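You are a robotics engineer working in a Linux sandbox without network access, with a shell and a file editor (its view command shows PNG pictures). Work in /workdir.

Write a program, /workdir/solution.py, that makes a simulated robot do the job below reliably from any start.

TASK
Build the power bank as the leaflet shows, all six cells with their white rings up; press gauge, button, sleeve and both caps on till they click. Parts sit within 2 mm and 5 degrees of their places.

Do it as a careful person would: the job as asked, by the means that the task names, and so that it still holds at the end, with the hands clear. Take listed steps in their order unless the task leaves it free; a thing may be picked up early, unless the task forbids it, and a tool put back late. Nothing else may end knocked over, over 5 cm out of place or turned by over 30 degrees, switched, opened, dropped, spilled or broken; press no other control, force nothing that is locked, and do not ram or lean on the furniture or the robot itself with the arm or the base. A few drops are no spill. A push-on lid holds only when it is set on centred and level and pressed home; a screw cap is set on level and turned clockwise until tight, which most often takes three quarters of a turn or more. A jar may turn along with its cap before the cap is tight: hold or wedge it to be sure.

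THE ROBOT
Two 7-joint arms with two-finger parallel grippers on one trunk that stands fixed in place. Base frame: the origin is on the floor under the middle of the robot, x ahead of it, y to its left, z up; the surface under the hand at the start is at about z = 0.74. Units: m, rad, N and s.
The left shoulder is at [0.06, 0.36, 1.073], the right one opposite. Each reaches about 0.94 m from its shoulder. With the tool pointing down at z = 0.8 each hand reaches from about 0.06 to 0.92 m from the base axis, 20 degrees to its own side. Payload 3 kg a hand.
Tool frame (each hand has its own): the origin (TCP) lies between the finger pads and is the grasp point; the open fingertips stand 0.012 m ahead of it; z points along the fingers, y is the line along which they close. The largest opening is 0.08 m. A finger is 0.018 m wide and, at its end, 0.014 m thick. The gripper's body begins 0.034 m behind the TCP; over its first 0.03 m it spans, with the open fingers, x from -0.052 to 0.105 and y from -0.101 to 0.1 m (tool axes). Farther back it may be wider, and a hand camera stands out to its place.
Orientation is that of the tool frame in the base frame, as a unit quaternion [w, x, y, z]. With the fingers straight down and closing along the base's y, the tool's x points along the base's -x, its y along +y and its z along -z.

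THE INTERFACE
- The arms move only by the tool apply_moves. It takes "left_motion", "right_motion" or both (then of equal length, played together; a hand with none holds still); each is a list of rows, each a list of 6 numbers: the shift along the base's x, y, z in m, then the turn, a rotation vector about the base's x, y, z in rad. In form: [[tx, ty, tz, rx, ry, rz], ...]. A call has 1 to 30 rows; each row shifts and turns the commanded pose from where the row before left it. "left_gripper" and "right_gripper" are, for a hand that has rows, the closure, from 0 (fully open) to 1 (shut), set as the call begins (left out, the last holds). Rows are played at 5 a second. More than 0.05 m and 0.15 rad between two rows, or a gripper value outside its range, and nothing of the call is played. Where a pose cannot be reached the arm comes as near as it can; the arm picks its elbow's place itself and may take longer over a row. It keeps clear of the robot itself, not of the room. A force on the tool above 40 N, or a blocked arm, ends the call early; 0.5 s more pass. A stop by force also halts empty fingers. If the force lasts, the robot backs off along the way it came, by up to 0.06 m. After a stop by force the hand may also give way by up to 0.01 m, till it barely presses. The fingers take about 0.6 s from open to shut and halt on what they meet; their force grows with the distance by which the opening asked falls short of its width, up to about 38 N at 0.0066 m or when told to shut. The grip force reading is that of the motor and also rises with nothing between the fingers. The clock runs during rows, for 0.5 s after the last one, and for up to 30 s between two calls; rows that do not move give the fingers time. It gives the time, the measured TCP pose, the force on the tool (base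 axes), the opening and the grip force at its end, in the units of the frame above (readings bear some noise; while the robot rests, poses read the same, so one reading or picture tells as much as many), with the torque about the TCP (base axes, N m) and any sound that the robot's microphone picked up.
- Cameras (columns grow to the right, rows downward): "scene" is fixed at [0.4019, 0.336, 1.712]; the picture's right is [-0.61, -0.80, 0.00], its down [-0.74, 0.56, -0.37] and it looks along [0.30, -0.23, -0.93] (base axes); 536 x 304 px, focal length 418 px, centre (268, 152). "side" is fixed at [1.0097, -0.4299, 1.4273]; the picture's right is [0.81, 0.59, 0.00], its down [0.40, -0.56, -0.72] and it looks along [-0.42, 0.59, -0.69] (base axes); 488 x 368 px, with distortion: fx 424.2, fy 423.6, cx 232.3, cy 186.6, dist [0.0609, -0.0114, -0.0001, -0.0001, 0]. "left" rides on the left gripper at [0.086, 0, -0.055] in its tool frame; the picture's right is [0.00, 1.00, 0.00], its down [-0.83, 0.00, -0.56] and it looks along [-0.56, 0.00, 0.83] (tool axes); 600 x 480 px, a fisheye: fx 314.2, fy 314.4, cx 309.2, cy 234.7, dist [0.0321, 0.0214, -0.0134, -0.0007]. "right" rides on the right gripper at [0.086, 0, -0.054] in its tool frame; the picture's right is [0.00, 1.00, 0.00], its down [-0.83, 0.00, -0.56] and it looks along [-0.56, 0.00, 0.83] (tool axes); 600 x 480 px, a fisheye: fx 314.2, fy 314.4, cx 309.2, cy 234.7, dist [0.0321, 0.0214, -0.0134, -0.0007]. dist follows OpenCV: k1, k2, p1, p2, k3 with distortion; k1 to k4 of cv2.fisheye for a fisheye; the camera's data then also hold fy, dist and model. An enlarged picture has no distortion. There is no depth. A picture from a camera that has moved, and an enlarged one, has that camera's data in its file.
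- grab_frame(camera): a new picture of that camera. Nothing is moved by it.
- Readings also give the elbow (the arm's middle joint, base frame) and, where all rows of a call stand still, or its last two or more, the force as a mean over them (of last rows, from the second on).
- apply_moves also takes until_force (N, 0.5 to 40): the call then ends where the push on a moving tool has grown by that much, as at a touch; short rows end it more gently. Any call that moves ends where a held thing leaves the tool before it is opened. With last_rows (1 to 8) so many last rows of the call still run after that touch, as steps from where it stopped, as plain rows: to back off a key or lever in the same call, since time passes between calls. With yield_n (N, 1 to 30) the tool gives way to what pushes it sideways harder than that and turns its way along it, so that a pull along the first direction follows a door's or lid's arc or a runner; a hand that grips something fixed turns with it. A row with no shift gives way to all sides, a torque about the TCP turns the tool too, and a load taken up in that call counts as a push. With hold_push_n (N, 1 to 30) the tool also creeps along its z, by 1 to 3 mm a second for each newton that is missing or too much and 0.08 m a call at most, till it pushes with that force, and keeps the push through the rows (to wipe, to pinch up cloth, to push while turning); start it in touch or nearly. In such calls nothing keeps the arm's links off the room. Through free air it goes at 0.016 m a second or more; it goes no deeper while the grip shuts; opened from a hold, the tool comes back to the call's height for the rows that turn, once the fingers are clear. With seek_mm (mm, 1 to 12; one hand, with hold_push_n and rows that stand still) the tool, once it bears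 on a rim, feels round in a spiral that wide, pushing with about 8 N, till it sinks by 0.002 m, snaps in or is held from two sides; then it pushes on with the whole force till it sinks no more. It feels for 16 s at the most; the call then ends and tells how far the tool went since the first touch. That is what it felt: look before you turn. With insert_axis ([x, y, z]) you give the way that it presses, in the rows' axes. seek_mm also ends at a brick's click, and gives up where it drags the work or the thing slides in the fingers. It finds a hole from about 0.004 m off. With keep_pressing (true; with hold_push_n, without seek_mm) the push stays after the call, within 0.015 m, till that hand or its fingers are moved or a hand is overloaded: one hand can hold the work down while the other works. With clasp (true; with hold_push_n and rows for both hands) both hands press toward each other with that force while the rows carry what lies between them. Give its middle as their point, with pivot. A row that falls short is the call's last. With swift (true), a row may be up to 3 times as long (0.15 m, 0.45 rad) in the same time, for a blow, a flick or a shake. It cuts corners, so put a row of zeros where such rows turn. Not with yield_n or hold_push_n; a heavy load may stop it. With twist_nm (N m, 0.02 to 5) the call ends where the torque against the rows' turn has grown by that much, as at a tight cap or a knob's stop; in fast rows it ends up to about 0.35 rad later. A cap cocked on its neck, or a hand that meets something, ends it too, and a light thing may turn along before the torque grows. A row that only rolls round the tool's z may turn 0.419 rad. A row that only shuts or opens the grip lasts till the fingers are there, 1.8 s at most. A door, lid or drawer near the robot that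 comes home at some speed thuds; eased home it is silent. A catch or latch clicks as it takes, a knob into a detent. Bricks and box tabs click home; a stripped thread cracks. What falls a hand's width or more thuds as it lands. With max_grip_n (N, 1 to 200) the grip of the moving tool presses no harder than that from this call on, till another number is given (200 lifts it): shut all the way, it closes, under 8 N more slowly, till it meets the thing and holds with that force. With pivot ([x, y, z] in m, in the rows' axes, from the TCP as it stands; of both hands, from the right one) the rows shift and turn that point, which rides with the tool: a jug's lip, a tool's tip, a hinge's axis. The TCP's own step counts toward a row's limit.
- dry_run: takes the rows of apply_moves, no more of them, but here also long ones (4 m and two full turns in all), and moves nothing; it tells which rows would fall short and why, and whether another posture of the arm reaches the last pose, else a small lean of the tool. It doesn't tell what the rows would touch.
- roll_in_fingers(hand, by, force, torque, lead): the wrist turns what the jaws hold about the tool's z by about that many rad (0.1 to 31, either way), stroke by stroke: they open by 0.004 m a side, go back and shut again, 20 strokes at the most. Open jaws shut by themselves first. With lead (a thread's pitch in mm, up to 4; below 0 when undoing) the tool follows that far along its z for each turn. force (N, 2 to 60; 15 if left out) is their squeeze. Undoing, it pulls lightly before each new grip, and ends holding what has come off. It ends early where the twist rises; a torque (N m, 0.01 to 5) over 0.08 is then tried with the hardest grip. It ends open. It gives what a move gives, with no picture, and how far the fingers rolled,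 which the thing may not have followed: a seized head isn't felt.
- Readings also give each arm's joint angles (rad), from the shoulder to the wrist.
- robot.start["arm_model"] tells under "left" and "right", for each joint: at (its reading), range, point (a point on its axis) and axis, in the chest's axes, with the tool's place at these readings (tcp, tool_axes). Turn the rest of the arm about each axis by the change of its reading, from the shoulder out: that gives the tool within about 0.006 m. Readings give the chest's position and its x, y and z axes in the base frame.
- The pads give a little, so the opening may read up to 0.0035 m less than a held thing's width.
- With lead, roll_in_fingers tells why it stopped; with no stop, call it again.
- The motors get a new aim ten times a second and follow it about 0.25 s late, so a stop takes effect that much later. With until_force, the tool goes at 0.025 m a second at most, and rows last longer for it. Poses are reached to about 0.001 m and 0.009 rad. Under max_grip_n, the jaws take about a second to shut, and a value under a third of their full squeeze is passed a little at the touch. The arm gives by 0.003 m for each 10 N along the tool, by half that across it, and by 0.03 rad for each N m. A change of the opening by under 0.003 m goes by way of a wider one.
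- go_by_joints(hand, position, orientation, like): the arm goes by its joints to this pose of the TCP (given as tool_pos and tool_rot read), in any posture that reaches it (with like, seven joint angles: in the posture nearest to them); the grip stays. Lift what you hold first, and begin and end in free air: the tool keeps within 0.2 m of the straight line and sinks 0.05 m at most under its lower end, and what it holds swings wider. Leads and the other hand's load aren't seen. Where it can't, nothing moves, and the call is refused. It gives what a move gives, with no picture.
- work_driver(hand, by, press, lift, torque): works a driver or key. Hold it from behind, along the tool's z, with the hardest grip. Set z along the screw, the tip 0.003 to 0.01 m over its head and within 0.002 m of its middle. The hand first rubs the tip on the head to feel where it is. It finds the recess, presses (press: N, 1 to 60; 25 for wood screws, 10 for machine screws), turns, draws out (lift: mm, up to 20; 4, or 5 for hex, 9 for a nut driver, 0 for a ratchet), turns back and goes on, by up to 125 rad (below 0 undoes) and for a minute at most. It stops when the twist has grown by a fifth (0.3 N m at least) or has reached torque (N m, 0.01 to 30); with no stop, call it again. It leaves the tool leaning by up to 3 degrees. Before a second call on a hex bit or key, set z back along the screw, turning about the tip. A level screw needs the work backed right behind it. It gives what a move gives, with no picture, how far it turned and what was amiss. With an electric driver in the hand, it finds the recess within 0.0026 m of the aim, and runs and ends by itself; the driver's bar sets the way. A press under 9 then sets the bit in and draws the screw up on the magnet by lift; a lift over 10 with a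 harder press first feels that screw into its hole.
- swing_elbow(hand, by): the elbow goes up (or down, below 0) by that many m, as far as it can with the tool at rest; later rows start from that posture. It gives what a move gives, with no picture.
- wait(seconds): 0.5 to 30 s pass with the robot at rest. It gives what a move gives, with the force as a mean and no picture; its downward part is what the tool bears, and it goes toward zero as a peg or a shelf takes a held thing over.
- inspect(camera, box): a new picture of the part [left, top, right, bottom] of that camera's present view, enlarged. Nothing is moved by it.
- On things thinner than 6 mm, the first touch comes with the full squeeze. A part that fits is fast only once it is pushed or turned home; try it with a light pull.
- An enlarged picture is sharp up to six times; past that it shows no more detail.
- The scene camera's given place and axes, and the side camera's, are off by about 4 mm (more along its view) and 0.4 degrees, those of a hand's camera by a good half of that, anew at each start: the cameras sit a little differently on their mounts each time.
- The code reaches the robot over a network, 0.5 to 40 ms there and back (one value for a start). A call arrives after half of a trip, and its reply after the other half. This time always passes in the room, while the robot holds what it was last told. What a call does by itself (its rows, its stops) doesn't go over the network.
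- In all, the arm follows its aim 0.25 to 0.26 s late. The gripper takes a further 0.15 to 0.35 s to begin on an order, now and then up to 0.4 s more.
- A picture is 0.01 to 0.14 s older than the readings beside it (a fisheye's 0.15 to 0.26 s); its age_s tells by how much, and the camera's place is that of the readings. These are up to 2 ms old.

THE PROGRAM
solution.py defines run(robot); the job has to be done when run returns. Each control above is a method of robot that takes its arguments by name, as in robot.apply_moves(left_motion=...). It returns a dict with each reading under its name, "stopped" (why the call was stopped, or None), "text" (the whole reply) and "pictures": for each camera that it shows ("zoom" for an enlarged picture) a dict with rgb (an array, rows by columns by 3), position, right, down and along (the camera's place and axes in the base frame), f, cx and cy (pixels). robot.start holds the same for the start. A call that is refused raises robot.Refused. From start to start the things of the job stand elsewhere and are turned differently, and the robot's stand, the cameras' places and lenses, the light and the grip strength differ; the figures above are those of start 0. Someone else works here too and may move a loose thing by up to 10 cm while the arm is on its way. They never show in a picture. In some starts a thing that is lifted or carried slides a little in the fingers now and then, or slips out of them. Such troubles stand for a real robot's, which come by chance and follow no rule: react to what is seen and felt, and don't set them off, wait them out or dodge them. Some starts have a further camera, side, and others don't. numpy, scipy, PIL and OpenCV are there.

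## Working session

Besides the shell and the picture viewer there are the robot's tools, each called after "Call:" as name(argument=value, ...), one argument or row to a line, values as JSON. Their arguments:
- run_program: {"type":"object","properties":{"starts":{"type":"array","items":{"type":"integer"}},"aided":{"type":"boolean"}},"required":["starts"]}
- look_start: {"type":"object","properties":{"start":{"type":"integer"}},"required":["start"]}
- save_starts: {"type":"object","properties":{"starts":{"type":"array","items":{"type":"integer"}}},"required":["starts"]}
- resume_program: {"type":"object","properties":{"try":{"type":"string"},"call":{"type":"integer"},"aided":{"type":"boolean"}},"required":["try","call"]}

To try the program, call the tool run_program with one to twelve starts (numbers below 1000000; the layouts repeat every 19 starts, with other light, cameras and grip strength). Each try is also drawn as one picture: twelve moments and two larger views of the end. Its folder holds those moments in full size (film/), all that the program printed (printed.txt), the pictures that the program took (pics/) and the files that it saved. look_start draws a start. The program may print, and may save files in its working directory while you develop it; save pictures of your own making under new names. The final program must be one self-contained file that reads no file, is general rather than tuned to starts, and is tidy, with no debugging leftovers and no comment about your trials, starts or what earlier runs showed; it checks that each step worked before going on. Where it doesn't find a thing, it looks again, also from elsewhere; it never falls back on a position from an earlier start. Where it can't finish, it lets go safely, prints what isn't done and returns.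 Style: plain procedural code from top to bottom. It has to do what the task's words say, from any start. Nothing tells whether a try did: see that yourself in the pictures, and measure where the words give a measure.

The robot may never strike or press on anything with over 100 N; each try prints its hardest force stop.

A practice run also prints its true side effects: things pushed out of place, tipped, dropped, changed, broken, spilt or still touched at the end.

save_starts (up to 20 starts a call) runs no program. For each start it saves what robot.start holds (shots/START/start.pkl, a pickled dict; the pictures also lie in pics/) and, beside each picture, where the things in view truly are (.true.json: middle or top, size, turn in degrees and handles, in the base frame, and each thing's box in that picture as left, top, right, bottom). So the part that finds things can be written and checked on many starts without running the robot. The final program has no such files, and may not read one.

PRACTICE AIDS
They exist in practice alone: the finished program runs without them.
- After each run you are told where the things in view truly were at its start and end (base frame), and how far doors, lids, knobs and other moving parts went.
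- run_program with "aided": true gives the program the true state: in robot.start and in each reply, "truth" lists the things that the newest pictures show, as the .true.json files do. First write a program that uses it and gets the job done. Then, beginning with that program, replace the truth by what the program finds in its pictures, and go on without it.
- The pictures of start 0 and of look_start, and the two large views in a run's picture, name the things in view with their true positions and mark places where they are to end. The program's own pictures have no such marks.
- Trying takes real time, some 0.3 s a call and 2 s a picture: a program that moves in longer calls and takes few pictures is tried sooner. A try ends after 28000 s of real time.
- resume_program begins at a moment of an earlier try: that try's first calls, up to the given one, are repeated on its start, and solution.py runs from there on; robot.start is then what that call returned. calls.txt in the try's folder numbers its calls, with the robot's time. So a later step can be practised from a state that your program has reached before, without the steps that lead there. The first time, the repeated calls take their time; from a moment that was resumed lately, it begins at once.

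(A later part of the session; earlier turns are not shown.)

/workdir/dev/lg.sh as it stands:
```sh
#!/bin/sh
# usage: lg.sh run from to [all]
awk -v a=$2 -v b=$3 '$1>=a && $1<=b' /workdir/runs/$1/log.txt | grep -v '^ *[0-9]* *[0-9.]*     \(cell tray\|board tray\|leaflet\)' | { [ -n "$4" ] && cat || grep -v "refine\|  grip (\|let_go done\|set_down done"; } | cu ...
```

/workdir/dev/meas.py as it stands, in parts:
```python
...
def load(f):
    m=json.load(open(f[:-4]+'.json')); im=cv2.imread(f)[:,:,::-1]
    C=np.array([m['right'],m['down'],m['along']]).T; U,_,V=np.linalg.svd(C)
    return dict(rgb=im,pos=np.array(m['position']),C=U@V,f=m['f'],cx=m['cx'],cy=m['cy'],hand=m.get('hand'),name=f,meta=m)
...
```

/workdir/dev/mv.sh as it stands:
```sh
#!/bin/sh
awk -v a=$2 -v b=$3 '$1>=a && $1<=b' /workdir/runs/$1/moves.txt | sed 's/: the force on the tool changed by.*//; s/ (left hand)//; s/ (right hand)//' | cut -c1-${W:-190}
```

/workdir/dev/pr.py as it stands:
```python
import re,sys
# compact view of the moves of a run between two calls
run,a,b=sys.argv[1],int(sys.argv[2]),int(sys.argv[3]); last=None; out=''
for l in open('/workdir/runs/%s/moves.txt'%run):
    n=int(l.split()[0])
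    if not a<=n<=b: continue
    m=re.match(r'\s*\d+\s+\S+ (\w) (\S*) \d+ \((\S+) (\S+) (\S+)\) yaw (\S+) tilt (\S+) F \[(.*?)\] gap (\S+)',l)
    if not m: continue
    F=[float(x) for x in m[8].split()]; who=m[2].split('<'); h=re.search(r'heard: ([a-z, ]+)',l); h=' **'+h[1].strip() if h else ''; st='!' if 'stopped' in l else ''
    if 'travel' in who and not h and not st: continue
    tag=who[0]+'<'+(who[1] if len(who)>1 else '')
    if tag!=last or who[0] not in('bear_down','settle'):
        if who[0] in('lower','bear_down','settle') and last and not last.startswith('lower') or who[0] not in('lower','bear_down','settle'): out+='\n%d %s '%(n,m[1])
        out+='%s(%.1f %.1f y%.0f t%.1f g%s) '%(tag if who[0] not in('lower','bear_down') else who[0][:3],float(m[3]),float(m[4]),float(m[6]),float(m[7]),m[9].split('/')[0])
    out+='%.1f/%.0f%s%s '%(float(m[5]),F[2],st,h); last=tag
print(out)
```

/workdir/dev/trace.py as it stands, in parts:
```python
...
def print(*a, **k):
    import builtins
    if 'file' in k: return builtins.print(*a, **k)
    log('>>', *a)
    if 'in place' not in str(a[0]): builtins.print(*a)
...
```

```bash
cd /workdir; W=170 dev/mv.sh 024_start46 712 732 | cut -c1-170; echo; W=170 dev/mv.sh 024_start46 845 888 | cut -c1-170; dev/lg.sh 024_start46 726 890 | grep -v "press_home done" | cut -c1-170
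```

```text
 712 1029.4 r feel_in<insert 3 (608.80 -105.10 854.00) yaw 89.84 tilt 0.87 F [ 0.2  0.2 -0.1] gap 51.7/38 q1.1 
 713 1033.2 r lower<feel_in<insert 18 (609.00 -104.90 843.00) yaw 89.84 tilt 0.87 F [-0.2 -0.4 -0.3] gap 51.7/38 q1.1 stopped in row 16
 714 1035.1 r let_go<insert 5 (609.00 -104.90 843.00) yaw 89.84 tilt 0.87 F [-0.5  0.8 -1.1] gap 64.7/0 q1.1 
 715 1036.4 r move<let_go<insert 4 (608.50 -105.50 857.20) yaw 89.84 tilt 0.87 F [ 0.1  0.  -0.8] gap 64.7/0 q1.1 
 716 1037.6 r move<travel<press_home<insert 3 (608.40 -105.20 861.50) yaw 89.84 tilt 0.87 F [ 0.6  0.3 -0.1] gap 64.7/0 q1.1 
 717 1041.7 r move<travel<press_home<insert 18 (609.00 -103.50 860.30) yaw 0.23 tilt 0.36 F [0.1 0.1 0.4] gap 0.1/30 q0.9 
 718 1044.7 r lower<press_home<insert 14 (609.20 -104.60 846.30) yaw 0.23 tilt 0.36 F [-0.1  0.1  0.5] gap 0.1/30 q0.9 stopped in row 12
 719 1045.6 r bear_down<press_home<insert 2 (609.30 -104.60 846.10) yaw 0.23 tilt 0.36 F [-0.7  0.4  2.8] gap 0.1/30 q0.9 
 720 1046.5 r bear_down<press_home<insert 2 (609.40 -104.50 846.00) yaw 0.23 tilt 0.36 F [-0.8  0.4  4.5] gap 0.1/30 q0.9 
 721 1047.5 r bear_down<press_home<insert 2 (608.90 -104.70 846.00) yaw 0.23 tilt 0.46 F [0.1 0.4 4.4] gap 0.1/29 q0.9 
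 722 1048.4 r bear_down<press_home<insert 2 (608.90 -104.10 845.80) yaw 0.11 tilt 0.47 F [-0.4 -1.5  5.6] gap 0.1/30 q0.9 
 723 1049.3 r bear_down<press_home<insert 2 (609.00 -103.80 845.80) yaw 0.23 tilt 0.47 F [-1.8 -1.6  8.5] gap 0.1/29 q0.9 
 724 1050.2 r bear_down<press_home<insert 2 (609.10 -103.70 845.80) yaw 0.11 tilt 0.47 F [-1.3 -1.5  9.1] gap 0.1/30 q0.9 
 725 1051.1 r bear_down<press_home<insert 2 (609.10 -103.70 845.80) yaw 0.11 tilt 0.46 F [0.7 0.1 9.2] gap 0.1/30 q0.9 
 726 1052.0 r bear_down<press_home<insert 2 (609.30 -103.80 845.80) yaw 0.11 tilt 0.57 F [ 0.5 -0.6 10. ] gap 0.1/30 q0.9 
 727 1053.0 r bear_down<press_home<insert 2 (609.50 -103.80 845.70) yaw 0.11 tilt 0.57 F [-0.3 -0.4 11.9] gap 0.1/30 q0.9 
 728 1053.9 r bear_down<press_home<insert 2 (609.20 -103.80 844.80) yaw 0.11 tilt 0.46 F [-2.4 -0.4 10.9] gap 0.1/29 q0.9 heard: snap
 729 1055.4 r move<press_home<insert 5 (608.90 -105.60 864.10) yaw 0.23 tilt 0.41 F [0.  0.2 0.2] gap 0.1/30 q0.9 heard: pop
 731 1057.5 r move<travel<go_over<sits_right 7 (655.60 -100.40 956.20) yaw 0.11 tilt 0.41 F [-0.8  0.3 -0.4] gap 40.0/0 q1.0 

 845 1194.7 r bear_down<press_home<insert 2 (613.20 -79.10 845.50) yaw 179.77 tilt 0.36 F [1.  0.1 0. ] gap 8.7/33 q1.2 stops so far: 2, the hardest at 40 N
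 846 1195.6 r bear_down<press_home<insert 2 (613.60 -78.90 845.20) yaw 179.77 tilt 0.36 F [ 0.1 -0.6  3.9] gap 8.7/33 q1.2 stops so far: 2, the hardest at 40 N
 847 1196.5 r bear_down<press_home<insert 2 (613.60 -78.90 845.20) yaw 179.77 tilt 0.36 F [-0.7  0.5  2.7] gap 8.7/33 q1.2 stops so far: 2, the hardest at 40 N
 848 1197.4 r bear_down<press_home<insert 2 (613.70 -78.80 845.10) yaw 179.77 tilt 0.36 F [-0.9 -0.5  4.8] gap 8.7/33 q1.2 stops so far: 2, the hardest at 40 N
 849 1198.3 r bear_down<press_home<insert 2 (613.90 -78.60 845.10) yaw 179.77 tilt 0.36 F [0.4 0.2 6.1] gap 8.7/33 q1.2 stops so far: 2, the hardest at 40 N
 850 1199.3 r bear_down<press_home<insert 2 (613.90 -78.50 845.20) yaw 179.77 tilt 0.36 F [-0.9 -0.3  6. ] gap 8.7/33 q1.2 stops so far: 2, the hardest at 40 N
 851 1200.2 r bear_down<press_home<insert 2 (614.10 -78.50 845.00) yaw 179.77 tilt 0.36 F [-0.2 -1.7 11.6] gap 8.7/33 q1.2 stops so far: 2, the hardest at 40 N
 852 1201.1 r bear_down<press_home<insert 2 (613.80 -78.40 845.00) yaw 179.77 tilt 0.36 F [0.7 0.7 8. ] gap 8.7/33 q1.2 stops so far: 2, the hardest at 40 N
 853 1202.0 r bear_down<press_home<insert 2 (613.90 -78.40 845.00) yaw 179.77 tilt 0.47 F [-0.5  0.8 11.8] gap 8.7/33 q1.2 stops so far: 2, the hardest at 40 N
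 854 1203.0 r bear_down<press_home<insert 2 (613.90 -78.30 845.00) yaw 179.77 tilt 0.47 F [ 0.  -0.6 13.5] gap 8.7/33 q1.2 stops so far: 2, the hardest at 40 N
 855 1203.9 r bear_down<press_home<insert 2 (613.90 -78.30 844.90) yaw 179.77 tilt 0.47 F [ 0.1 -3.7 16.2] gap 8.7/33 q1.2 stops so far: 2, the hardest at 40 N
 856 1204.8 r bear_down<press_home<insert 2 (614.00 -78.30 844.90) yaw 179.77 tilt 0.47 F [-0.1  0.4 14.9] gap 8.7/33 q1.2 stops so far: 2, the hardest at 40 N
 857 1205.7 r bear_down<press_home<insert 2 (614.00 -78.20 844.90) yaw 179.77 tilt 0.47 F [-1.7  0.3 17.1] gap 8.7/33 q1.2 stops so far: 2, the hardest at 40 N
 858 1206.6 r bear_down<press_home<insert 2 (614.20 -78.20 844.90) yaw 179.77 tilt 0.36 F [-2.1 -0.6 17.7] gap 8.7/33 q1.2 stops so far: 2, the hardest at 40 N
 859 1207.5 r bear_down<press_home<insert 2 (614.10 -78.30 844.90) yaw 179.89 tilt 0.46 F [-1.1  0.8 17.1] gap 8.7/33 q1.2 stops so far: 2, the hardest at 40 N
 860 1209.0 r move<press_home<insert 5 (612.90 -79.40 866.00) yaw 179.77 tilt 0.36 F [ 0.9 -1.1 -1.1] gap 8.7/33 q1.2 stops so far: 2, the hardest at 40 N
 862 1211.1 r move<travel<go_over<sits_right 7 (560.90 -104.40 956.40) yaw 179.77 tilt 0.58 F [-0.9 -0.3 -0.3] gap 0.1/0 q1.5 heard: pop | stops so far: 2, the hardest at
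 864 1219.6 r move<travel<go_home<clear_hands 30 (401.40 -450.60 1019.50) yaw -0.11 tilt 0.34 F [ 1.1  0.5 -0.4] gap 0.1/0 q2.5 stops so far: 2, the hardest at 40 N
 865 1220.3 r move<travel<go_home<clear_hands 1 (401.40 -450.60 1019.50) yaw -0.11 tilt 0.34 F [ 0.2 -0.2  0.7] gap 0.1/0 q2.5 stops so far: 2, the hardest at 40 N
 866 1225.7 r unwind<go_home<clear_hands 0 (399.80 -450.10 1019.50) yaw 0.00 tilt 0.23 F [-1.1  0.1  0. ] gap 0.1/0 q0.2 stops so far: 2, the hardest at 40 N
 869 1232.0 r move<travel<go_over 27 (608.10 -44.00 962.70) yaw 90.73 tilt 3.54 F [-0.3 -0.1 -0.1] gap 63.5/0 q0.4 stops so far: 2, the hardest at 40 N
 870 1233.1 r move<travel<go_over 3 (606.10 -43.00 961.60) yaw 90.73 tilt 3.54 F [ 0.4 -1.  -0.5] gap 63.5/0 q0.4 stops so far: 2, the hardest at 40 N
 872 1236.8 r move<travel<examine 15 (619.70 -97.80 940.50) yaw 165.28 tilt 3.76 F [0.1 0.2 0.3] gap 63.5/0 q0.3 stops so far: 2, the hardest at 40 N
 876 1241.0 r move<travel<take 15 (608.40 -97.50 863.00) yaw 90.97 tilt 3.05 F [-0.5  0.2  0. ] gap 63.5/0 q0.4 stops so far: 2, the hardest at 40 N
 878 1243.3 r move<take 8 (608.70 -97.70 850.30) yaw 91.05 tilt 3.44 F [-0.1  0.8 -0.1] gap 63.5/0 q0.4 stops so far: 2, the hardest at 40 N
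 879 1244.3 r settle<take 2 (609.20 -97.10 848.70) yaw 90.65 tilt 3.72 F [-0.1 -0.3  0.4] gap 63.5/0 q0.4 stops so far: 2, the hardest at 40 N
 880 1245.2 r settle<take 2 (610.40 -98.00 848.90) yaw 90.65 tilt 3.56 F [0.4 0.3 0.5] gap 63.5/0 q0.4 stops so far: 2, the hardest at 40 N
 881 1247.1 r take 5 (610.40 -98.00 849.00) yaw 90.65 tilt 3.72 F [-0.1  0.9  0.1] gap 51.5/38 q0.4 stops so far: 2, the hardest at 40 N
 882 1248.6 r move<take 5 (611.00 -98.00 861.10) yaw 90.65 tilt 3.56 F [ 0.1  0.2 -0.9] gap 51.5/38 q0.4 stops so far: 2, the hardest at 40 N
 883 1249.9 r move<travel<go_over<aim 3 (610.20 -97.40 867.20) yaw 90.65 tilt 3.56 F [ 1.2  1.  -0.3] gap 51.5/38 q0.4 stops so far: 2, the hardest at 40 N
 884 1252.6 r move<travel<go_over<aim 11 (611.30 -55.90 933.30) yaw 89.60 tilt 0.36 F [ 0.2  0.3 -0.5] gap 51.5/38 q0.4 heard: pop | stops so far: 2, the hardest at 40 N
 887 1255.5 r move<free_hand<clear_hands 6 (609.50 -54.90 948.00) yaw 89.60 tilt 0.36 F [-1.   0.  -0.5] gap 51.5/38 q0.4 stops so far: 2, the hardest at 40 N
 728 1053.9     ## heard: snap
 729 1055.4     ## heard: pop
 732 1057.5   SITS_RIGHT top cap (609.10 -103.70 825.35) yaw 179.87 tilt 0.24 err [0.1 0.3 0.4] yaw -0.1 T0  True 1.8s
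 805 1141.2   SITS_RIGHT top cap (612.04 -103.02 825.56) yaw 179.86 tilt 0.29 err [ 1.   0.  -0.4] yaw -0.1 T0  True 1.8s
 862 1211.1     ## heard: pop
 863 1211.1   SITS_RIGHT top cap (610.96 -98.67 832.72) yaw -179.23 tilt 3.47 err [ 0.9 -0.4  0.7] yaw -0.2 T4  False 1.8s
 863 1211.1   TROUBLE in insert the top cap doesn't sit right
 863 1211.1 INSERT top cap (610.96 -98.67 832.72) yaw -179.23 tilt 3.47 err [ 0.9 -0.4  0.7] yaw -0.2 T4   9.7s
 863 1211.1 >> Trouble with the top cap: the top cap doesn't sit right.
 866 1225.7   unwind done 
 866 1225.7 clear_hands done 
 866 1225.7 ==== STEP 15 top cap real 3187
 866 1225.7 PLAN top cap : top cap right seat cost -0.1 from (610.96 -98.67 832.72) yaw -179.23 tilt 3.47 to (611.01 -99.32 825.42) yaw 179.39 tilt 0.25 w 52 m 0.006 tool
 873 1236.8   choose top cap (610.56 -98.92 831.81) yaw -179.22 tilt 3.08
 873 1236.8 EXAMINE top cap (610.56 -98.92 831.81) yaw -179.22 tilt 3.08 err [ 0.5 -0.7 -0.2] yaw -0.2 T4   0.5s
 873 1236.8 PLAN top cap : top cap right seat cost -0.1 from (610.56 -98.92 831.81) yaw -179.22 tilt 3.08 to (611.01 -99.32 825.42) yaw 179.39 tilt 0.25 w 52 m 0.006 tool
 882 1248.6 TAKE top cap (611.21 -99.00 844.85) yaw -179.35 tilt 3.50 err [ 0.2 -0.8  0.8] yaw -0.4 T4   0.4s
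 884 1252.6     ## heard: pop
 886 1252.6     TROUBLE in aim the power bank is not where it was
 886 1252.6   AIM top cap (611.81 -56.41 916.61) yaw 179.74 tilt 1.53 err [ 0.8 -0.3 -0.4] yaw -0.3 T1   1.0s
 886 1252.6   TROUBLE in insert the power bank is not where it was
 886 1252.6 INSERT top cap (611.81 -56.41 916.61) yaw 179.74 tilt 1.53 err [ 0.8 -0.3 -0.4] yaw -0.3 T1   1.2s
 886 1252.6 >> Trouble with the top cap: the power bank is not where it was.
```

```bash
cd /workdir; cat > dev/k1.py <<'E'
import pickle,glob,sys,os
for run,call in (('022_start3',91),('022_start9',135),('024_start40',1023),('024_start43',1058),('024_start46',732),('024_start48',770),('024_start49',960)):
    fs=sorted(glob.glob('runs/%s/v/*.pkl'%run)); f=min(fs,key=lambda f:abs(int(os.path.basename(f)[:4])-call))
    d=pickle.load(open(f,'rb')); print(run,os.path.basename(f))
    for t in d['truth']:
        if t['name'] in('case foot','case sleeve','top cap','blue power board','charge gauge','orange button','red cell spacer','grey cell spacer'): print('   ',{k:v for k,v in t.items() if k not in('box','boxes','size')})
E
python3 dev/k1.py
```

```text
022_start3 0091_sits_right_topcap.pkl
    {'name': 'case foot', 'centre': [0.742, -0.003, 0.75], 'yaw': -90.0, 'tilt': 0, 'foot_top_z': [0.745, 0.755]}
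    {'name': 'grey cell spacer', 'centre': [0.762, 0.465, 0.749], 'yaw': -174.0, 'tilt': 5, 'foot_top_z': [0.74, 0.758]}
    {'name': 'red cell spacer', 'centre': [0.585, 0.481, 0.751], 'yaw': -146.0, 'tilt': 4, 'foot_top_z': [0.74, 0.762]}
    {'name': 'blue power board', 'centre': [0.789, -0.124, 0.76], 'yaw': 126.0, 'tilt': 13, 'foot_top_z': [0.745, 0.774]}
    {'name': 'charge gauge', 'centre': [0.724, -0.155, 0.748], 'yaw': 47.0, 'tilt': 13, 'foot_top_z': [0.74, 0.756]}
    {'name': 'orange button', 'centre': [0.55, -0.044, 0.745], 'yaw': 123.0, 'tilt': 0, 'foot_top_z': [0.74, 0.751]}
    {'name': 'case sleeve', 'centre': [0.742, -0.003, 0.789], 'yaw': -90.0, 'tilt': 0, 'foot_top_z': [0.749, 0.829]}
    {'name': 'top cap', 'centre': [0.742, -0.003, 0.829], 'yaw': 90.0, 'tilt': 0, 'foot_top_z': [0.825, 0.833]}
022_start9 0135_sits_right_topcap.pkl
    {'name': 'case foot', 'centre': [0.789, 0.166, 0.745], 'yaw': 61.0, 'tilt': 0, 'foot_top_z': [0.74, 0.75]}
    {'name': 'grey cell spacer', 'centre': [0.773, 0.327, 0.751], 'yaw': 86.0, 'tilt': 0, 'foot_top_z': [0.745, 0.756]}
    {'name': 'red cell spacer', 'centre': [0.853, 0.431, 0.753], 'yaw': -152.0, 'tilt': 8, 'foot_top_z': [0.74, 0.766]}
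    {'name': 'blue power board', 'centre': [0.577, -0.163, 0.749], 'yaw': 50.0, 'tilt': 7, 'foot_top_z': [0.74, 0.758]}
    {'name': 'charge gauge', 'centre': [0.884, -0.116, 0.745], 'yaw': 49.0, 'tilt': 0, 'foot_top_z': [0.74, 0.75]}
    {'name': 'orange button', 'centre': [0.699, 0.001, 0.75], 'yaw': -45.0, 'tilt': 0, 'foot_top_z': [0.745, 0.756]}
    {'name': 'case sleeve', 'centre': [0.789, 0.166, 0.784], 'yaw': -119.0, 'tilt': 0, 'foot_top_z': [0.744, 0.824]}
    {'name': 'top cap', 'centre': [0.789, 0.166, 0.824], 'yaw': -119.0, 'tilt': 0, 'foot_top_z': [0.82, 0.828]}
024_start40 1023_sits_right_topcap.pkl
    {'name': 'case foot', 'centre': [0.669, -0.102, 0.75], 'yaw': 0.0, 'tilt': 0, 'foot_top_z': [0.745, 0.755]}
    {'name': 'grey cell spacer', 'centre': [0.669, -0.102, 0.756], 'yaw': -180.0, 'tilt': 1, 'foot_top_z': [0.75, 0.762]}
    {'name': 'red cell spacer', 'centre': [0.668, -0.103, 0.817], 'yaw': -180.0, 'tilt': 1, 'foot_top_z': [0.808, 0.825]}
    {'name': 'blue power board', 'centre': [0.669, -0.103, 0.826], 'yaw': 0.0, 'tilt': 1, 'foot_top_z': [0.819, 0.832]}
    {'name': 'charge gauge', 'centre': [0.669, -0.103, 0.826], 'yaw': -180.0, 'tilt': 1, 'foot_top_z': [0.821, 0.832]}
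    {'name': 'orange button', 'centre': [0.669, -0.126, 0.829], 'yaw': 163.0, 'tilt': 1, 'foot_top_z': [0.824, 0.835]}
    {'name': 'case sleeve', 'centre': [0.669, -0.102, 0.789], 'yaw': 0.0, 'tilt': 0, 'foot_top_z': [0.749, 0.829]}
    {'name': 'top cap', 'centre': [0.669, -0.102, 0.83], 'yaw': 0.0, 'tilt': 0, 'foot_top_z': [0.827, 0.834]}
024_start43 1058_sits_right_topcap.pkl
    {'name': 'case foot', 'centre': [0.617, 0.156, 0.745], 'yaw': 150.0, 'tilt': 0, 'foot_top_z': [0.74, 0.75]}
    {'name': 'grey cell spacer', 'centre': [0.617, 0.156, 0.751], 'yaw': 150.0, 'tilt': 0, 'foot_top_z': [0.745, 0.757]}
    {'name': 'red cell spacer', 'centre': [0.616, 0.156, 0.812], 'yaw': -30.0, 'tilt': 0, 'foot_top_z': [0.804, 0.82]}
    {'name': 'blue power board', 'centre': [0.616, 0.156, 0.821], 'yaw': 150.0, 'tilt': 0, 'foot_top_z': [0.814, 0.827]}
    {'name': 'charge gauge', 'centre': [0.616, 0.156, 0.821], 'yaw': 149.0, 'tilt': 0, 'foot_top_z': [0.816, 0.827]}
    {'name': 'orange button', 'centre': [0.628, 0.176, 0.824], 'yaw': 123.0, 'tilt': 0, 'foot_top_z': [0.819, 0.83]}
    {'name': 'case sleeve', 'centre': [0.617, 0.156, 0.784], 'yaw': 150.0, 'tilt': 0, 'foot_top_z': [0.744, 0.824]}
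    {'name': 'top cap', 'centre': [0.617, 0.156, 0.824], 'yaw': 150.0, 'tilt': 0, 'foot_top_z': [0.82, 0.828]}
024_start46 0732_sits_right_topcap.pkl
    {'name': 'case foot', 'centre': [0.609, -0.104, 0.75], 'yaw': 0.0, 'tilt': 0, 'foot_top_z': [0.745, 0.755]}
    {'name': 'grey cell spacer', 'centre': [0.609, -0.104, 0.756], 'yaw': 180.0, 'tilt': 0, 'foot_top_z': [0.75, 0.762]}
    {'name': 'red cell spacer', 'centre': [0.609, -0.104, 0.817], 'yaw': 180.0, 'tilt': 0, 'foot_top_z': [0.809, 0.825]}
    {'name': 'blue power board', 'centre': [0.609, -0.104, 0.826], 'yaw': 179.0, 'tilt': 0, 'foot_top_z': [0.819, 0.832]}
    {'name': 'charge gauge', 'centre': [0.609, -0.104, 0.826], 'yaw': -1.0, 'tilt': 0, 'foot_top_z': [0.821, 0.832]}
    {'name': 'orange button', 'centre': [0.609, -0.081, 0.829], 'yaw': 170.0, 'tilt': 0, 'foot_top_z': [0.824, 0.835]}
    {'name': 'case sleeve', 'centre': [0.609, -0.104, 0.789], 'yaw': 180.0, 'tilt': 0, 'foot_top_z': [0.749, 0.829]}
    {'name': 'top cap', 'centre': [0.609, -0.104, 0.829], 'yaw': 180.0, 'tilt': 0, 'foot_top_z': [0.825, 0.833]}
024_start48 0770_sits_right_topcap.pkl
    {'name': 'case foot', 'centre': [0.688, -0.039, 0.75], 'yaw': -135.0, 'tilt': 0, 'foot_top_z': [0.745, 0.755]}
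    {'name': 'grey cell spacer', 'centre': [0.687, -0.039, 0.756], 'yaw': 45.0, 'tilt': 0, 'foot_top_z': [0.75, 0.762]}
    {'name': 'red cell spacer', 'centre': [0.688, -0.039, 0.817], 'yaw': -135.0, 'tilt': 0, 'foot_top_z': [0.809, 0.825]}
    {'name': 'blue power board', 'centre': [0.688, -0.039, 0.826], 'yaw': -135.0, 'tilt': 0, 'foot_top_z': [0.819, 0.832]}
    {'name': 'charge gauge', 'centre': [0.688, -0.039, 0.826], 'yaw': 45.0, 'tilt': 0, 'foot_top_z': [0.821, 0.832]}
    {'name': 'orange button', 'centre': [0.672, -0.023, 0.829], 'yaw': -15.0, 'tilt': 0, 'foot_top_z': [0.824, 0.835]}
    {'name': 'case sleeve', 'centre': [0.688, -0.039, 0.789], 'yaw': 45.0, 'tilt': 0, 'foot_top_z': [0.749, 0.829]}
    {'name': 'top cap', 'centre': [0.688, -0.039, 0.83], 'yaw': -135.0, 'tilt': 0, 'foot_top_z': [0.827, 0.834]}
024_start49 0961_sits_right_topcap.pkl
    {'name': 'case foot', 'centre': [0.694, 0.149, 0.745], 'yaw': 61.0, 'tilt': 0, 'foot_top_z': [0.74, 0.75]}
    {'name': 'grey cell spacer', 'centre': [0.695, 0.149, 0.751], 'yaw': 61.0, 'tilt': 0, 'foot_top_z': [0.745, 0.757]}
    {'name': 'red cell spacer', 'centre': [0.695, 0.149, 0.812], 'yaw': -119.0, 'tilt': 0, 'foot_top_z': [0.804, 0.82]}
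    {'name': 'blue power board', 'centre': [0.694, 0.149, 0.821], 'yaw': -119.0, 'tilt': 0, 'foot_top_z': [0.814, 0.827]}
    {'name': 'charge gauge', 'centre': [0.694, 0.149, 0.821], 'yaw': 61.0, 'tilt': 0, 'foot_top_z': [0.816, 0.827]}
    {'name': 'orange button', 'centre': [0.674, 0.16, 0.824], 'yaw': -116.0, 'tilt': 0, 'foot_top_z': [0.819, 0.83]}
    {'name': 'case sleeve', 'centre': [0.694, 0.149, 0.785], 'yaw': -119.0, 'tilt': 0, 'foot_top_z': [0.745, 0.826]}
    {'name': 'top cap', 'centre': [0.694, 0.149, 0.825], 'yaw': -119.0, 'tilt': 0, 'foot_top_z': [0.822, 0.829]}
```

```bash
cd /workdir; cat > dev/k1.py <<'E'
import pickle,glob,sys,os
for run,a,b in (('022_start3',30,191),('022_start9',50,160),('024_start40',950,1100),('024_start43',985,1060),('024_start46',650,810),('024_start48',705,860),('024_start49',880,1050)):
    fs=sorted(glob.glob('runs/%s/v/*.pkl'%run)); print(run); last=None
    for f in fs:
        n=int(os.path.basename(f)[:4])
        if not a<=n<=b: continue
        d=pickle.load(open(f,'rb')); T={t['name']:t for t in d['truth']}
        s=' '.join('%s %s/%d/%s'%(k.split()[-1][:4] if k!='blue power board' else 'blue',int(round(T[k]['centre'][2]*1e3)),T[k]['tilt'],'-'.join(str(int(round(z*1e3))) for z in T[k]['foot_top_z'])) for k in ('case foot','case sleeve','top cap','blue power board','charge gauge','orange button') if k in T)
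        if s!=last: print('  ',os.path.basename(f)[:22].ljust(22),s)
        last=s
E
python3 dev/k1.py
```

```text
022_start3
   0032_aim_sleeve.pkl    foot 750/0/745-755 slee 834/0/794-874 cap 749/0/745-752 blue 760/13/745-775 gaug 748/13/740-756 butt 745/0/740-751
   0036_aim_sleeve.pkl    foot 750/0/745-755 slee 883/0/843-923 cap 749/0/745-752 blue 760/13/745-775 gaug 748/13/740-756 butt 745/0/740-751
   0038_aim_sleeve.pkl    foot 750/0/745-755 slee 801/0/761-841 cap 749/0/745-752 blue 760/13/745-775 gaug 748/13/740-756 butt 745/0/740-751
   0043_sits_right_sleeve foot 750/0/745-755 slee 789/0/749-829 cap 749/0/745-752 blue 760/13/745-775 gaug 748/13/740-756 butt 745/0/740-751
   0077_aim_topcap.pkl    foot 750/0/745-755 slee 789/0/749-829 cap 916/0/912-920 blue 760/13/745-774 gaug 748/13/740-756 butt 745/0/740-751
   0078_aim_topcap.pkl    foot 750/0/745-755 slee 789/0/749-829 cap 916/0/912-919 blue 760/13/745-774 gaug 748/13/740-756 butt 745/0/740-751
   0081_aim_topcap.pkl    foot 750/0/745-755 slee 789/0/749-829 cap 845/0/841-848 blue 760/13/745-774 gaug 748/13/740-756 butt 745/0/740-751
   0089_sits_right_topcap foot 750/0/745-755 slee 789/0/749-829 cap 829/0/825-833 blue 760/13/745-774 gaug 748/13/740-756 butt 745/0/740-751
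022_start9
   0052_aim_sleeve.pkl    foot 745/0/740-750 slee 835/0/794-875 cap 749/0/745-752 blue 749/7/740-758 gaug 745/0/740-750 butt 750/0/745-756
   0053_aim_sleeve.pkl    foot 745/0/740-750 slee 835/0/795-875 cap 749/0/745-752 blue 749/7/740-758 gaug 745/0/740-750 butt 750/0/745-756
   0056_aim_sleeve.pkl    foot 745/0/740-750 slee 878/0/838-918 cap 749/0/745-752 blue 749/7/740-758 gaug 745/0/740-750 butt 750/0/745-756
   0058_aim_sleeve.pkl    foot 745/0/740-750 slee 796/0/756-837 cap 749/0/745-752 blue 749/7/740-758 gaug 745/0/740-750 butt 750/0/745-756
   0063_sits_right_sleeve foot 745/0/740-750 slee 784/0/744-824 cap 749/0/745-752 blue 749/7/740-758 gaug 745/0/740-750 butt 750/0/745-756
   0105_examine_topcap.pk foot 745/0/740-750 slee 784/0/744-824 cap 769/0/765-773 blue 749/7/740-758 gaug 745/0/740-750 butt 750/0/745-756
   0112_examine_topcap.pk foot 745/0/740-750 slee 784/0/744-824 cap 749/0/745-752 blue 749/7/740-758 gaug 745/0/740-750 butt 750/0/745-756
   0121_aim_topcap.pkl    foot 745/0/740-750 slee 784/0/744-824 cap 918/0/914-921 blue 749/7/740-758 gaug 745/0/740-750 butt 750/0/745-756
   0125_aim_topcap.pkl    foot 745/0/740-750 slee 784/0/744-824 cap 840/0/836-844 blue 749/7/740-758 gaug 745/0/740-750 butt 750/0/745-756
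   0133_sits_right_topcap foot 745/0/740-750 slee 784/0/744-824 cap 824/0/820-828 blue 749/7/740-758 gaug 745/0/740-750 butt 750/0/745-756
024_start40
   0954_aim_sleeve.pkl    foot 750/0/745-755 slee 885/1/845-926 cap 744/0/740-747 blue 826/1/819-833 gaug 826/1/821-832 butt 829/1/824-835
   0960_aim_sleeve.pkl    foot 750/0/745-755 slee 884/0/843-924 cap 744/0/740-747 blue 826/1/819-833 gaug 826/1/821-832 butt 829/1/824-835
   0962_aim_sleeve.pkl    foot 750/0/745-755 slee 802/0/761-842 cap 744/0/740-747 blue 826/1/819-832 gaug 826/1/821-832 butt 829/1/824-835
   0967_sits_right_sleeve foot 750/0/745-755 slee 789/0/749-829 cap 744/0/740-747 blue 826/1/819-832 gaug 826/1/821-832 butt 829/1/824-835
   0987_aim_topcap.pkl    foot 750/0/745-755 slee 789/0/749-829 cap 928/0/924-932 blue 826/1/819-832 gaug 826/1/821-832 butt 829/1/824-835
   0992_aim_topcap.pkl    foot 750/0/745-755 slee 789/0/749-829 cap 847/0/843-851 blue 826/1/819-832 gaug 826/1/821-832 butt 829/1/824-835
   1020_sits_right_topcap foot 750/0/745-755 slee 789/0/749-829 cap 830/0/827-834 blue 826/1/819-832 gaug 826/1/821-832 butt 829/1/824-835
024_start43
   0987_aim_sleeve.pkl    foot 745/0/740-750 slee 881/0/840-921 cap 749/0/745-752 blue 821/0/814-827 gaug 821/0/816-827 butt 824/0/819-830
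   0993_aim_sleeve.pkl    foot 745/0/740-750 slee 878/0/837-918 cap 749/0/745-752 blue 821/0/814-827 gaug 821/0/816-827 butt 824/0/819-830
   0995_aim_sleeve.pkl    foot 745/0/740-750 slee 796/0/756-837 cap 749/0/745-752 blue 821/0/814-827 gaug 821/0/816-827 butt 824/0/819-830
   1002_sits_right_sleeve foot 745/0/740-750 slee 784/0/744-824 cap 749/0/745-752 blue 821/0/814-827 gaug 821/0/816-827 butt 824/0/819-830
   1019_aim_topcap.pkl    foot 745/0/740-750 slee 784/0/744-824 cap 913/0/908-917 blue 821/0/814-827 gaug 821/0/816-827 butt 824/0/819-830
   1020_aim_topcap.pkl    foot 745/0/740-750 slee 784/0/744-824 cap 912/0/908-916 blue 821/0/814-827 gaug 821/0/816-827 butt 824/0/819-830
   1024_aim_topcap.pkl    foot 745/0/740-750 slee 784/0/744-824 cap 842/0/838-846 blue 821/0/814-827 gaug 821/0/816-827 butt 824/0/819-830
   1056_sits_right_topcap foot 745/0/740-750 slee 784/0/744-824 cap 824/0/820-828 blue 821/0/814-827 gaug 821/0/816-827 butt 824/0/819-830
024_start46
   0653_aim_sleeve.pkl    foot 750/0/745-755 slee 882/0/842-923 cap 749/0/745-752 blue 826/0/819-832 gaug 826/0/821-832 butt 829/0/824-835
   0655_aim_sleeve.pkl    foot 750/0/745-755 slee 802/0/762-842 cap 749/0/745-752 blue 826/0/819-832 gaug 826/0/821-832 butt 829/0/824-835
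   0660_sits_right_sleeve foot 750/0/745-755 slee 789/0/749-829 cap 749/0/745-752 blue 826/0/819-832 gaug 826/0/821-832 butt 829/0/824-835
   0683_examine_topcap.pk foot 750/0/745-755 slee 789/0/749-829 cap 770/1/766-774 blue 826/0/819-832 gaug 826/0/821-832 butt 829/0/824-835
   0694_examine_topcap.pk foot 750/0/745-755 slee 789/0/749-829 cap 749/0/745-752 blue 826/0/819-832 gaug 826/0/821-832 butt 829/0/824-835
   0706_aim_topcap.pkl    foot 750/0/745-755 slee 789/0/749-829 cap 920/0/916-924 blue 826/0/819-832 gaug 826/0/821-832 butt 829/0/824-835
   0711_aim_topcap.pkl    foot 750/0/745-755 slee 789/0/749-829 cap 847/0/843-851 blue 826/0/819-832 gaug 826/0/821-832 butt 829/0/824-835
   0730_sits_right_topcap foot 750/0/745-755 slee 789/0/749-829 cap 829/0/825-833 blue 826/0/819-832 gaug 826/0/821-832 butt 829/0/824-835
   0802_sits_right_topcap foot 750/0/745-755 slee 790/0/750-831 cap 830/0/827-834 blue 826/0/819-832 gaug 826/0/821-832 butt 829/0/824-835
024_start48
   0705_aim_sleeve.pkl    foot 750/0/745-755 slee 883/0/842-923 cap 746/4/740-753 blue 826/0/819-832 gaug 826/0/821-832 butt 829/0/824-835
   0707_aim_sleeve.pkl    foot 750/0/745-755 slee 801/0/761-842 cap 746/4/740-753 blue 826/0/819-832 gaug 826/0/821-832 butt 829/0/824-835
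   0721_sits_right_sleeve foot 750/0/745-755 slee 789/0/749-829 cap 746/4/740-753 blue 826/0/819-832 gaug 826/0/821-832 butt 829/0/824-835
   0747_aim_topcap.pkl    foot 750/0/745-755 slee 789/0/749-829 cap 929/2/924-934 blue 826/0/819-832 gaug 826/0/821-832 butt 829/0/824-835
   0752_aim_topcap.pkl    foot 750/0/745-755 slee 789/0/749-829 cap 846/0/842-850 blue 826/0/819-832 gaug 826/0/821-832 butt 829/0/824-835
   0768_sits_right_topcap foot 750/0/745-755 slee 789/0/749-829 cap 830/0/827-834 blue 826/0/819-832 gaug 826/0/821-832 butt 829/0/824-835
   0837_sits_right_topcap foot 750/0/745-755 slee 790/0/750-831 cap 832/0/828-835 blue 826/0/819-832 gaug 826/0/821-832 butt 829/0/824-835
024_start49
   0884_aim_sleeve.pkl    foot 745/0/740-750 slee 877/0/837-918 cap 749/0/745-752 blue 821/0/814-827 gaug 821/0/816-827 butt 824/0/819-830
   0886_aim_sleeve.pkl    foot 745/0/740-750 slee 796/0/756-837 cap 749/0/745-752 blue 821/0/814-827 gaug 821/0/816-827 butt 824/0/819-830
   0901_sits_right_sleeve foot 745/0/740-750 slee 784/0/744-824 cap 749/0/745-752 blue 821/0/814-827 gaug 821/0/816-827 butt 824/0/819-830
   0920_aim_topcap.pkl    foot 745/0/740-750 slee 784/0/744-824 cap 921/0/917-925 blue 821/0/814-827 gaug 821/0/816-827 butt 824/0/819-830
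   0921_aim_topcap.pkl    foot 745/0/740-750 slee 784/0/744-824 cap 921/0/918-925 blue 821/0/814-827 gaug 821/0/816-827 butt 824/0/819-830
   0926_aim_topcap.pkl    foot 745/0/740-750 slee 784/0/744-824 cap 842/0/838-846 blue 821/0/814-827 gaug 821/0/816-827 butt 824/0/819-830
   0958_sits_right_topcap foot 745/0/740-750 slee 785/0/745-826 cap 825/0/822-829 blue 821/0/814-827 gaug 821/0/816-827 butt 824/0/819-830
```

```bash
cd /workdir; python3 dev/pr.py 024_start43 994 1003;  python3 dev/pr.py 024_start43 1023 1058; echo ======40; python3 dev/pr.py 024_start40 961 968; python3 dev/pr.py 024_start40 991 1021; python3 dev/pr.py 024_start40 1076 1090; echo ======48; python3 dev/pr.py 024_start48 706 722; python3 dev/pr.py 024_start48 751 840; echo ======49; python3 dev/pr.py 024_start49 885 902;  python3 dev/pr.py 024_start49 925 1040; echo =====46;  python3 dev/pr.py 024_start46 654 661; python3 dev/pr.py 024_start46 732 805
```

```text
994 r move<aim(616.1 156.4 y60 t0.5 g51.9) 835.9/-2 
996 r feel_in<insert(616.3 156.5 y60 t0.5 g51.9) 830.9/-1 
997 r low(616.1 156.4 y60 t0.5 g51.9) 828.3/0! 
998 r feel_in<insert(617.1 156.9 y60 t0.5 g51.9) 829.9/-2 
999 r low(616.6 156.4 y60 t0.3 g51.9) 823.8/-1! **snap 
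1000 r let_go<insert(616.7 156.9 y60 t0.3 g64.1) 824.3/1 
1001 r move<let_go(616.2 157.4 y60 t0.3 g64.1) 846.8/-0 

1023 r move<aim(617.8 155.4 y60 t0.6 g51.5) 854.3/-1 
1025 r feel_in<insert(616.6 157.5 y60 t0.5 g51.5) 849.2/1 
1026 r low(617.8 157.2 y60 t0.5 g51.5) 841.7/1! bea(616.9 156.9 y60 t0.5 g51.5) 841.6/2 841.5/3 841.4/3 841.4/5 841.4/5 841.2/5 
1033 r feel_in<insert(617.0 156.2 y60 t0.5 g51.5) 841.4/-0 
1034 r low(616.9 156.4 y60 t0.5 g51.5) 838.3/-0! bea(616.9 156.3 y60 t0.5 g51.5) 838.2/-0 837.9/1 
1037 r let_go<insert(617.0 156.3 y60 t0.5 g64.5) 836.8/0 
1038 r move<let_go(617.1 156.4 y60 t0.5 g64.5) 850.9/0 
1041 r low(617.2 156.7 y150 t0.4 g0.0) 841.2/1! bea(617.2 156.7 y150 t0.4 g0.0) 841.2/0 841.3/2 841.1/4 841.1/4 841.0/5 841.0/6 841.0/6 840.9/8 840.8/9 840.8/10 840.7/11 840.7/10 839.7/10 **snap 
1055 r move<press_home(616.7 156.8 y150 t0.4 g0.0) 857.9/-0 
======40

961 r move<aim(668.7 -100.5 y91 t0.7 g52.4) 840.2/-2 
963 r feel_in<insert(670.0 -102.0 y90 t0.7 g52.4) 835.2/-1 
964 r low(669.1 -102.2 y90 t0.6 g52.4) 827.7/-1! **snap 
965 r let_go<insert(669.2 -102.2 y90 t0.6 g64.0) 827.7/-0 
966 r move<let_go(669.1 -102.4 y90 t0.6 g64.0) 852.9/-0 

991 r move<aim(670.1 -101.5 y180 t0.1 g72.4) 859.5/1 
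993 r feel_in<insert(669.8 -101.6 y180 t0.1 g72.4) 854.3/-0 
994 r low(670.0 -101.7 y180 t0.1 g72.4) 846.6/1! bea(670.0 -101.7 y180 t0.1 g72.4) 846.6/0 846.4/3 846.2/4 846.2/4 845.9/6 
1000 r feel_in<insert(669.5 -101.3 y180 t0.1 g72.4) 846.7/1 
1001 r low(669.0 -101.4 y-180 t0.3 g72.4) 846.4/-0! bea(669.0 -102.3 y180 t0.6 g72.4) 846.4/2 846.3/2 846.0/4 846.0/4 845.8/6 
1007 r feel_in<insert(669.1 -102.3 y-180 t0.5 g72.4) 846.8/-1 
1008 r low(669.4 -102.4 y-180 t0.5 g72.4) 846.5/2! bea(669.4 -102.4 y180 t0.3 g72.4) 846.3/2 846.3/2 845.9/5 846.0/5 845.9/5 
1014 r feel_in<insert(669.2 -102.5 y180 t0.4 g72.4) 846.0/0 
1015 r low(669.9 -101.7 y180 t0.4 g72.4) 843.1/-0! bea(669.9 -101.6 y-180 t0.3 g72.4) 843.1/-1 842.7/1 
1018 r let_go<insert(669.7 -102.1 y-180 t0.3 g80.1) 842.0/1 **snap 
1019 r move<let_go(669.8 -102.5 y-180 t0.3 g80.1) 856.2/-0 
low(667.1 -84.3 y90 t0.7 g11.3) 855.7/0! 
1077 r feel_in<insert(667.3 -83.3 y90 t0.7 g11.3) 856.9/0 
1078 r low(667.4 -83.2 y90 t0.7 g11.3) 855.7/0! 
1079 r feel_in<insert(668.2 -84.5 y90 t0.7 g11.3) 858.1/-1 
1080 r low(668.5 -84.4 y90 t0.7 g11.3) 855.8/0! 
1081 r feel_in<insert(667.3 -81.9 y90 t0.7 g11.3) 858.1/0 
1082 r low(668.1 -82.4 y90 t0.7 g11.3) 855.6/1! 
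1083 r feel_in<insert(669.6 -84.1 y90 t0.8 g11.3) 857.1/-0 
1084 r low(669.4 -83.8 y90 t0.8 g11.3) 855.5/-0! 
1085 r feel_in<insert(668.3 -84.7 y90 t0.8 g11.3) 858.2/0 
1086 r low(667.5 -83.9 y90 t0.8 g11.3) 855.6/1! **pop 
1087 r feel_in<insert(668.6 -83.0 y90 t0.8 g11.3) 857.6/-0 
1088 r low(668.7 -82.9 y90 t0.8 g11.3) 855.5/1! 
1089 r feel_in<insert(668.3 -84.4 y90 t0.7 g11.3) 857.4/-0 
1090 r low(668.9 -83.7 y90 t0.7 g11.3) 855.7/1! 
======48

706 l move<aim(688.0 -39.7 y-46 t0.3 g52.0) 838.8/-1 
708 l feel_in<insert(688.1 -39.1 y-45 t0.3 g52.0) 833.6/-2 
709 l low(688.3 -40.2 y-45 t0.1 g52.0) 830.5/-1! bea(688.1 -39.7 y-45 t0.3 g52.0) 830.7/-2 830.2/-1 829.8/-1 828.1/-1 828.0/-2 827.9/-0 827.6/2 827.6/3 826.6/3 **snap 
719 l let_go<insert(687.9 -39.9 y-45 t0.3 g64.3) 826.7/0 
720 l move<let_go(688.8 -38.4 y-45 t0.3 g64.3) 850.9/0 

751 r move<aim(688.3 -39.6 y-44 t1.6 g51.7) 857.1/0 
753 r feel_in<insert(688.7 -39.3 y-44 t1.6 g51.7) 852.7/-0 
754 r low(689.8 -38.9 y-44 t1.6 g51.7) 842.7/1! **pop 
755 r let_go<insert(689.8 -38.9 y-44 t1.6 g64.5) 842.7/-0 
756 r move<let_go(690.1 -40.3 y-44 t1.6 g64.5) 858.4/1 
759 r low(689.2 -40.5 y45 t0.2 g0.1) 847.1/0! **snap, snap bea(689.3 -40.4 y45 t0.2 g0.1) 846.6/0 846.5/2 846.5/2 846.4/5 846.4/4 846.3/5 846.2/6 **pop 
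767 r move<press_home(688.3 -40.1 y45 t0.2 g0.1) 863.1/0 
772 r low(688.2 -39.7 y46 t0.3 g0.0) 846.2/0! bea(688.2 -39.7 y46 t0.3 g0.0) 846.2/0 846.1/2 846.1/3 846.1/4 845.9/5 845.9/5 845.8/7 845.8/7 846.0/10 845.9/10 845.9/11 845.9/10 845.8/12 845.8/13 845.7/14 845.7/15 845.7/16 845.3/16 845.2/22 
792 r move<press_home(687.6 -40.0 y46 t0.3 g0.0) 863.7/-0 
794 r low(688.8 -40.6 y-44 t0.4 g34.9) 846.5/-0! bea(687.7 -40.4 y-44 t0.4 g34.9) 846.5/-0 846.1/1 846.1/2 846.0/4 846.0/6 846.0/5 846.0/6 846.1/7 846.1/6 846.3/9 846.3/10 846.3/10 846.2/12 846.2/13 846.2/14 846.2/16 846.2/17 846.2/17 846.1/19 
814 r move<press_home(688.6 -38.8 y-45 t0.3 g35.0) 859.9/-0 
816 r low(671.6 -21.7 y45 t0.2 g0.0) 847.0/1! bea(671.6 -21.7 y45 t0.2 g0.0) 847.0/1 846.9/3 846.7/4 846.7/4 846.6/5 846.5/7 846.5/8 846.4/9 846.4/8 846.4/11 846.4/11 846.3/12 846.3/14 846.3/13 846.3/13 846.2/15 846.1/16 846.1/17 846.1/19 
836 r move<press_home(671.9 -23.5 y45 t0.3 g0.0) 864.5/0 
======49

885 l move<aim(693.5 149.2 y-29 t0.9 g52.0) 834.3/-2 
887 l feel_in<insert(693.2 148.3 y-29 t0.9 g52.0) 830.1/-1 
888 l low(694.1 148.3 y-29 t0.7 g52.0) 827.2/0! bea(693.9 149.3 y-29 t0.4 g52.0) 826.9/1 825.6/-1 825.6/-1 825.2/-0 824.6/-1 823.9/-0 823.6/-1 823.3/3 823.3/3 822.5/1 **snap 
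899 l let_go<insert(693.3 148.5 y-29 t0.7 g64.2) 821.1/0 
900 l move<let_go(693.1 148.7 y-29 t0.6 g64.2) 846.8/-0 

925 l move<aim(692.4 149.2 y-29 t0.3 g51.4) 853.6/-0 
927 l feel_in<insert(693.4 150.0 y-29 t0.2 g51.4) 847.9/0 
928 l low(691.9 149.4 y-29 t0.2 g51.4) 837.7/3 bea(692.1 149.3 y-29 t0.2 g51.4) 837.5/4 837.4/5 837.5/7 
932 l let_go<insert(692.6 148.9 y-29 t0.5 g64.4) 837.8/0 
933 l move<let_go(692.3 149.0 y-29 t0.5 g64.4) 849.4/0 
934 l move<let_go(692.8 150.1 y-29 t0.5 g64.4) 852.4/0 
937 l low(693.3 148.7 y-119 t0.1 g0.0) 842.5/0! bea(693.3 148.6 y-119 t0.1 g0.0) 842.3/2 842.1/2 842.1/3 841.9/4 841.9/4 841.8/4 841.7/6 841.6/6 841.6/6 841.3/9 841.3/8 841.1/10 841.0/11 841.0/11 840.8/12 840.7/14 840.7/14 840.5/16 
956 l move<press_home(691.2 149.4 y-119 t0.1 g0.0) 857.4/-0 **snap, pop 
957 l move<press_home(692.7 149.9 y-119 t0.1 g0.0) 860.6/1 
964 l low(690.1 150.3 y-119 t0.2 g0.1) 840.1/1! bea(690.1 150.3 y-119 t0.2 g0.1) 840.1/-0 840.2/2 839.8/6 839.8/8 840.0/6 840.0/8 840.0/8 840.0/9 839.7/12 839.7/12 839.7/11 839.7/13 839.6/15 839.8/14 839.8/16 839.8/18 839.8/17 839.7/19 
983 l move<press_home(691.7 148.8 y-119 t0.5 g0.1) 858.7/0 
985 l low(693.2 148.7 y-29 t0.4 g34.9) 840.1/1! bea(693.2 148.8 y-29 t0.4 g34.9) 840.1/1 840.0/3 840.0/3 839.9/4 839.9/4 839.9/4 839.9/6 839.9/8 840.0/7 839.9/11 839.9/11 839.9/11 839.8/12 839.8/14 839.8/15 839.8/14 839.8/16 839.7/17 839.9/19 
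1005 l move<press_home(691.1 147.5 y-29 t0.4 g34.9) 853.3/-0 
1006 l move<press_home(692.5 149.2 y-29 t0.3 g34.9) 856.2/-0 
1008 l low(674.4 160.3 y-119 t0.2 g0.0) 841.8/1! bea(674.5 161.5 y-119 t0.2 g0.0) 841.7/2 841.6/2 841.4/4 841.6/5 841.3/6 841.3/6 841.1/8 841.3/9 841.3/8 840.9/12 840.9/10 840.9/10 840.7/13 840.7/14 840.6/15 840.6/14 842.6/1! 841.0/6 841.1/7 840.9/8 841.2/11 840.8/9 840.9/9 840.8/9 840.7/10 840.7/11 841.1/12 841.0/15 841.0/15 840.9/14 
1039 l move<press_home(673.2 160.0 y-119 t0.5 g0.0) 858.5/-0 
1040 l move<press_home(673.1 160.1 y-119 t0.4 g0.0) 862.1/1 
=====46

654 r move<aim(607.7 -104.0 y90 t0.1 g52.1) 839.9/-0 
656 r feel_in<insert(607.7 -104.9 y90 t0.1 g52.1) 835.0/-1 
657 r low(608.6 -103.9 y90 t0.3 g52.1) 827.5/-2! **snap 
658 r let_go<insert(609.0 -103.7 y90 t0.3 g64.3) 828.2/0 
659 r move<let_go(607.4 -104.0 y90 t0.3 g64.3) 852.3/0 
low(610.0 -103.5 y0 t0.4 g0.3) 845.0/1! bea(609.5 -103.7 y0 t0.4 g0.3) 844.9/2 844.8/4 844.8/3 844.7/6 844.9/7 844.9/7 844.7/9 844.7/9 844.6/12 844.6/11 844.6/15 844.6/13 844.6/13 844.6/15 844.6/16 844.6/18 844.5/19 
752 r move<press_home(608.7 -103.9 y-0 t0.3 g0.3) 864.6/-1 
754 r low(608.5 -104.4 y90 t0.4 g35.2) 845.4/0! bea(608.6 -104.4 y90 t0.4 g35.2) 845.4/0 844.9/4 844.9/2 844.8/4 844.8/5 844.8/5 844.7/8 844.9/9 844.9/10 844.8/12 844.8/14 844.8/14 844.7/15 844.7/15 844.7/17 844.7/18 844.7/17 844.8/19 
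773 r move<press_home(609.2 -105.0 y90 t0.4 g35.2) 860.7/0 
775 r low(608.7 -79.6 y179 t0.5 g0.0) 847.0/1! bea(609.5 -80.0 y179 t0.5 g0.0) 846.6/3 846.5/3 846.4/5 846.3/4 846.3/4 846.1/6 846.3/6 846.1/6 846.1/8 846.0/9 845.8/12 845.8/10 845.7/14 845.6/13 847.1/4! 846.5/4 846.4/6 846.4/5 846.5/3 846.2/7 846.2/10 846.2/13 846.2/6 846.2/21 
800 r move<press_home(608.6 -81.6 y179 t0.4 g0.0) 863.6/-0 
801 r move<press_home(610.0 -80.2 y179 t0.3 g0.0) 867.0/-0 
```

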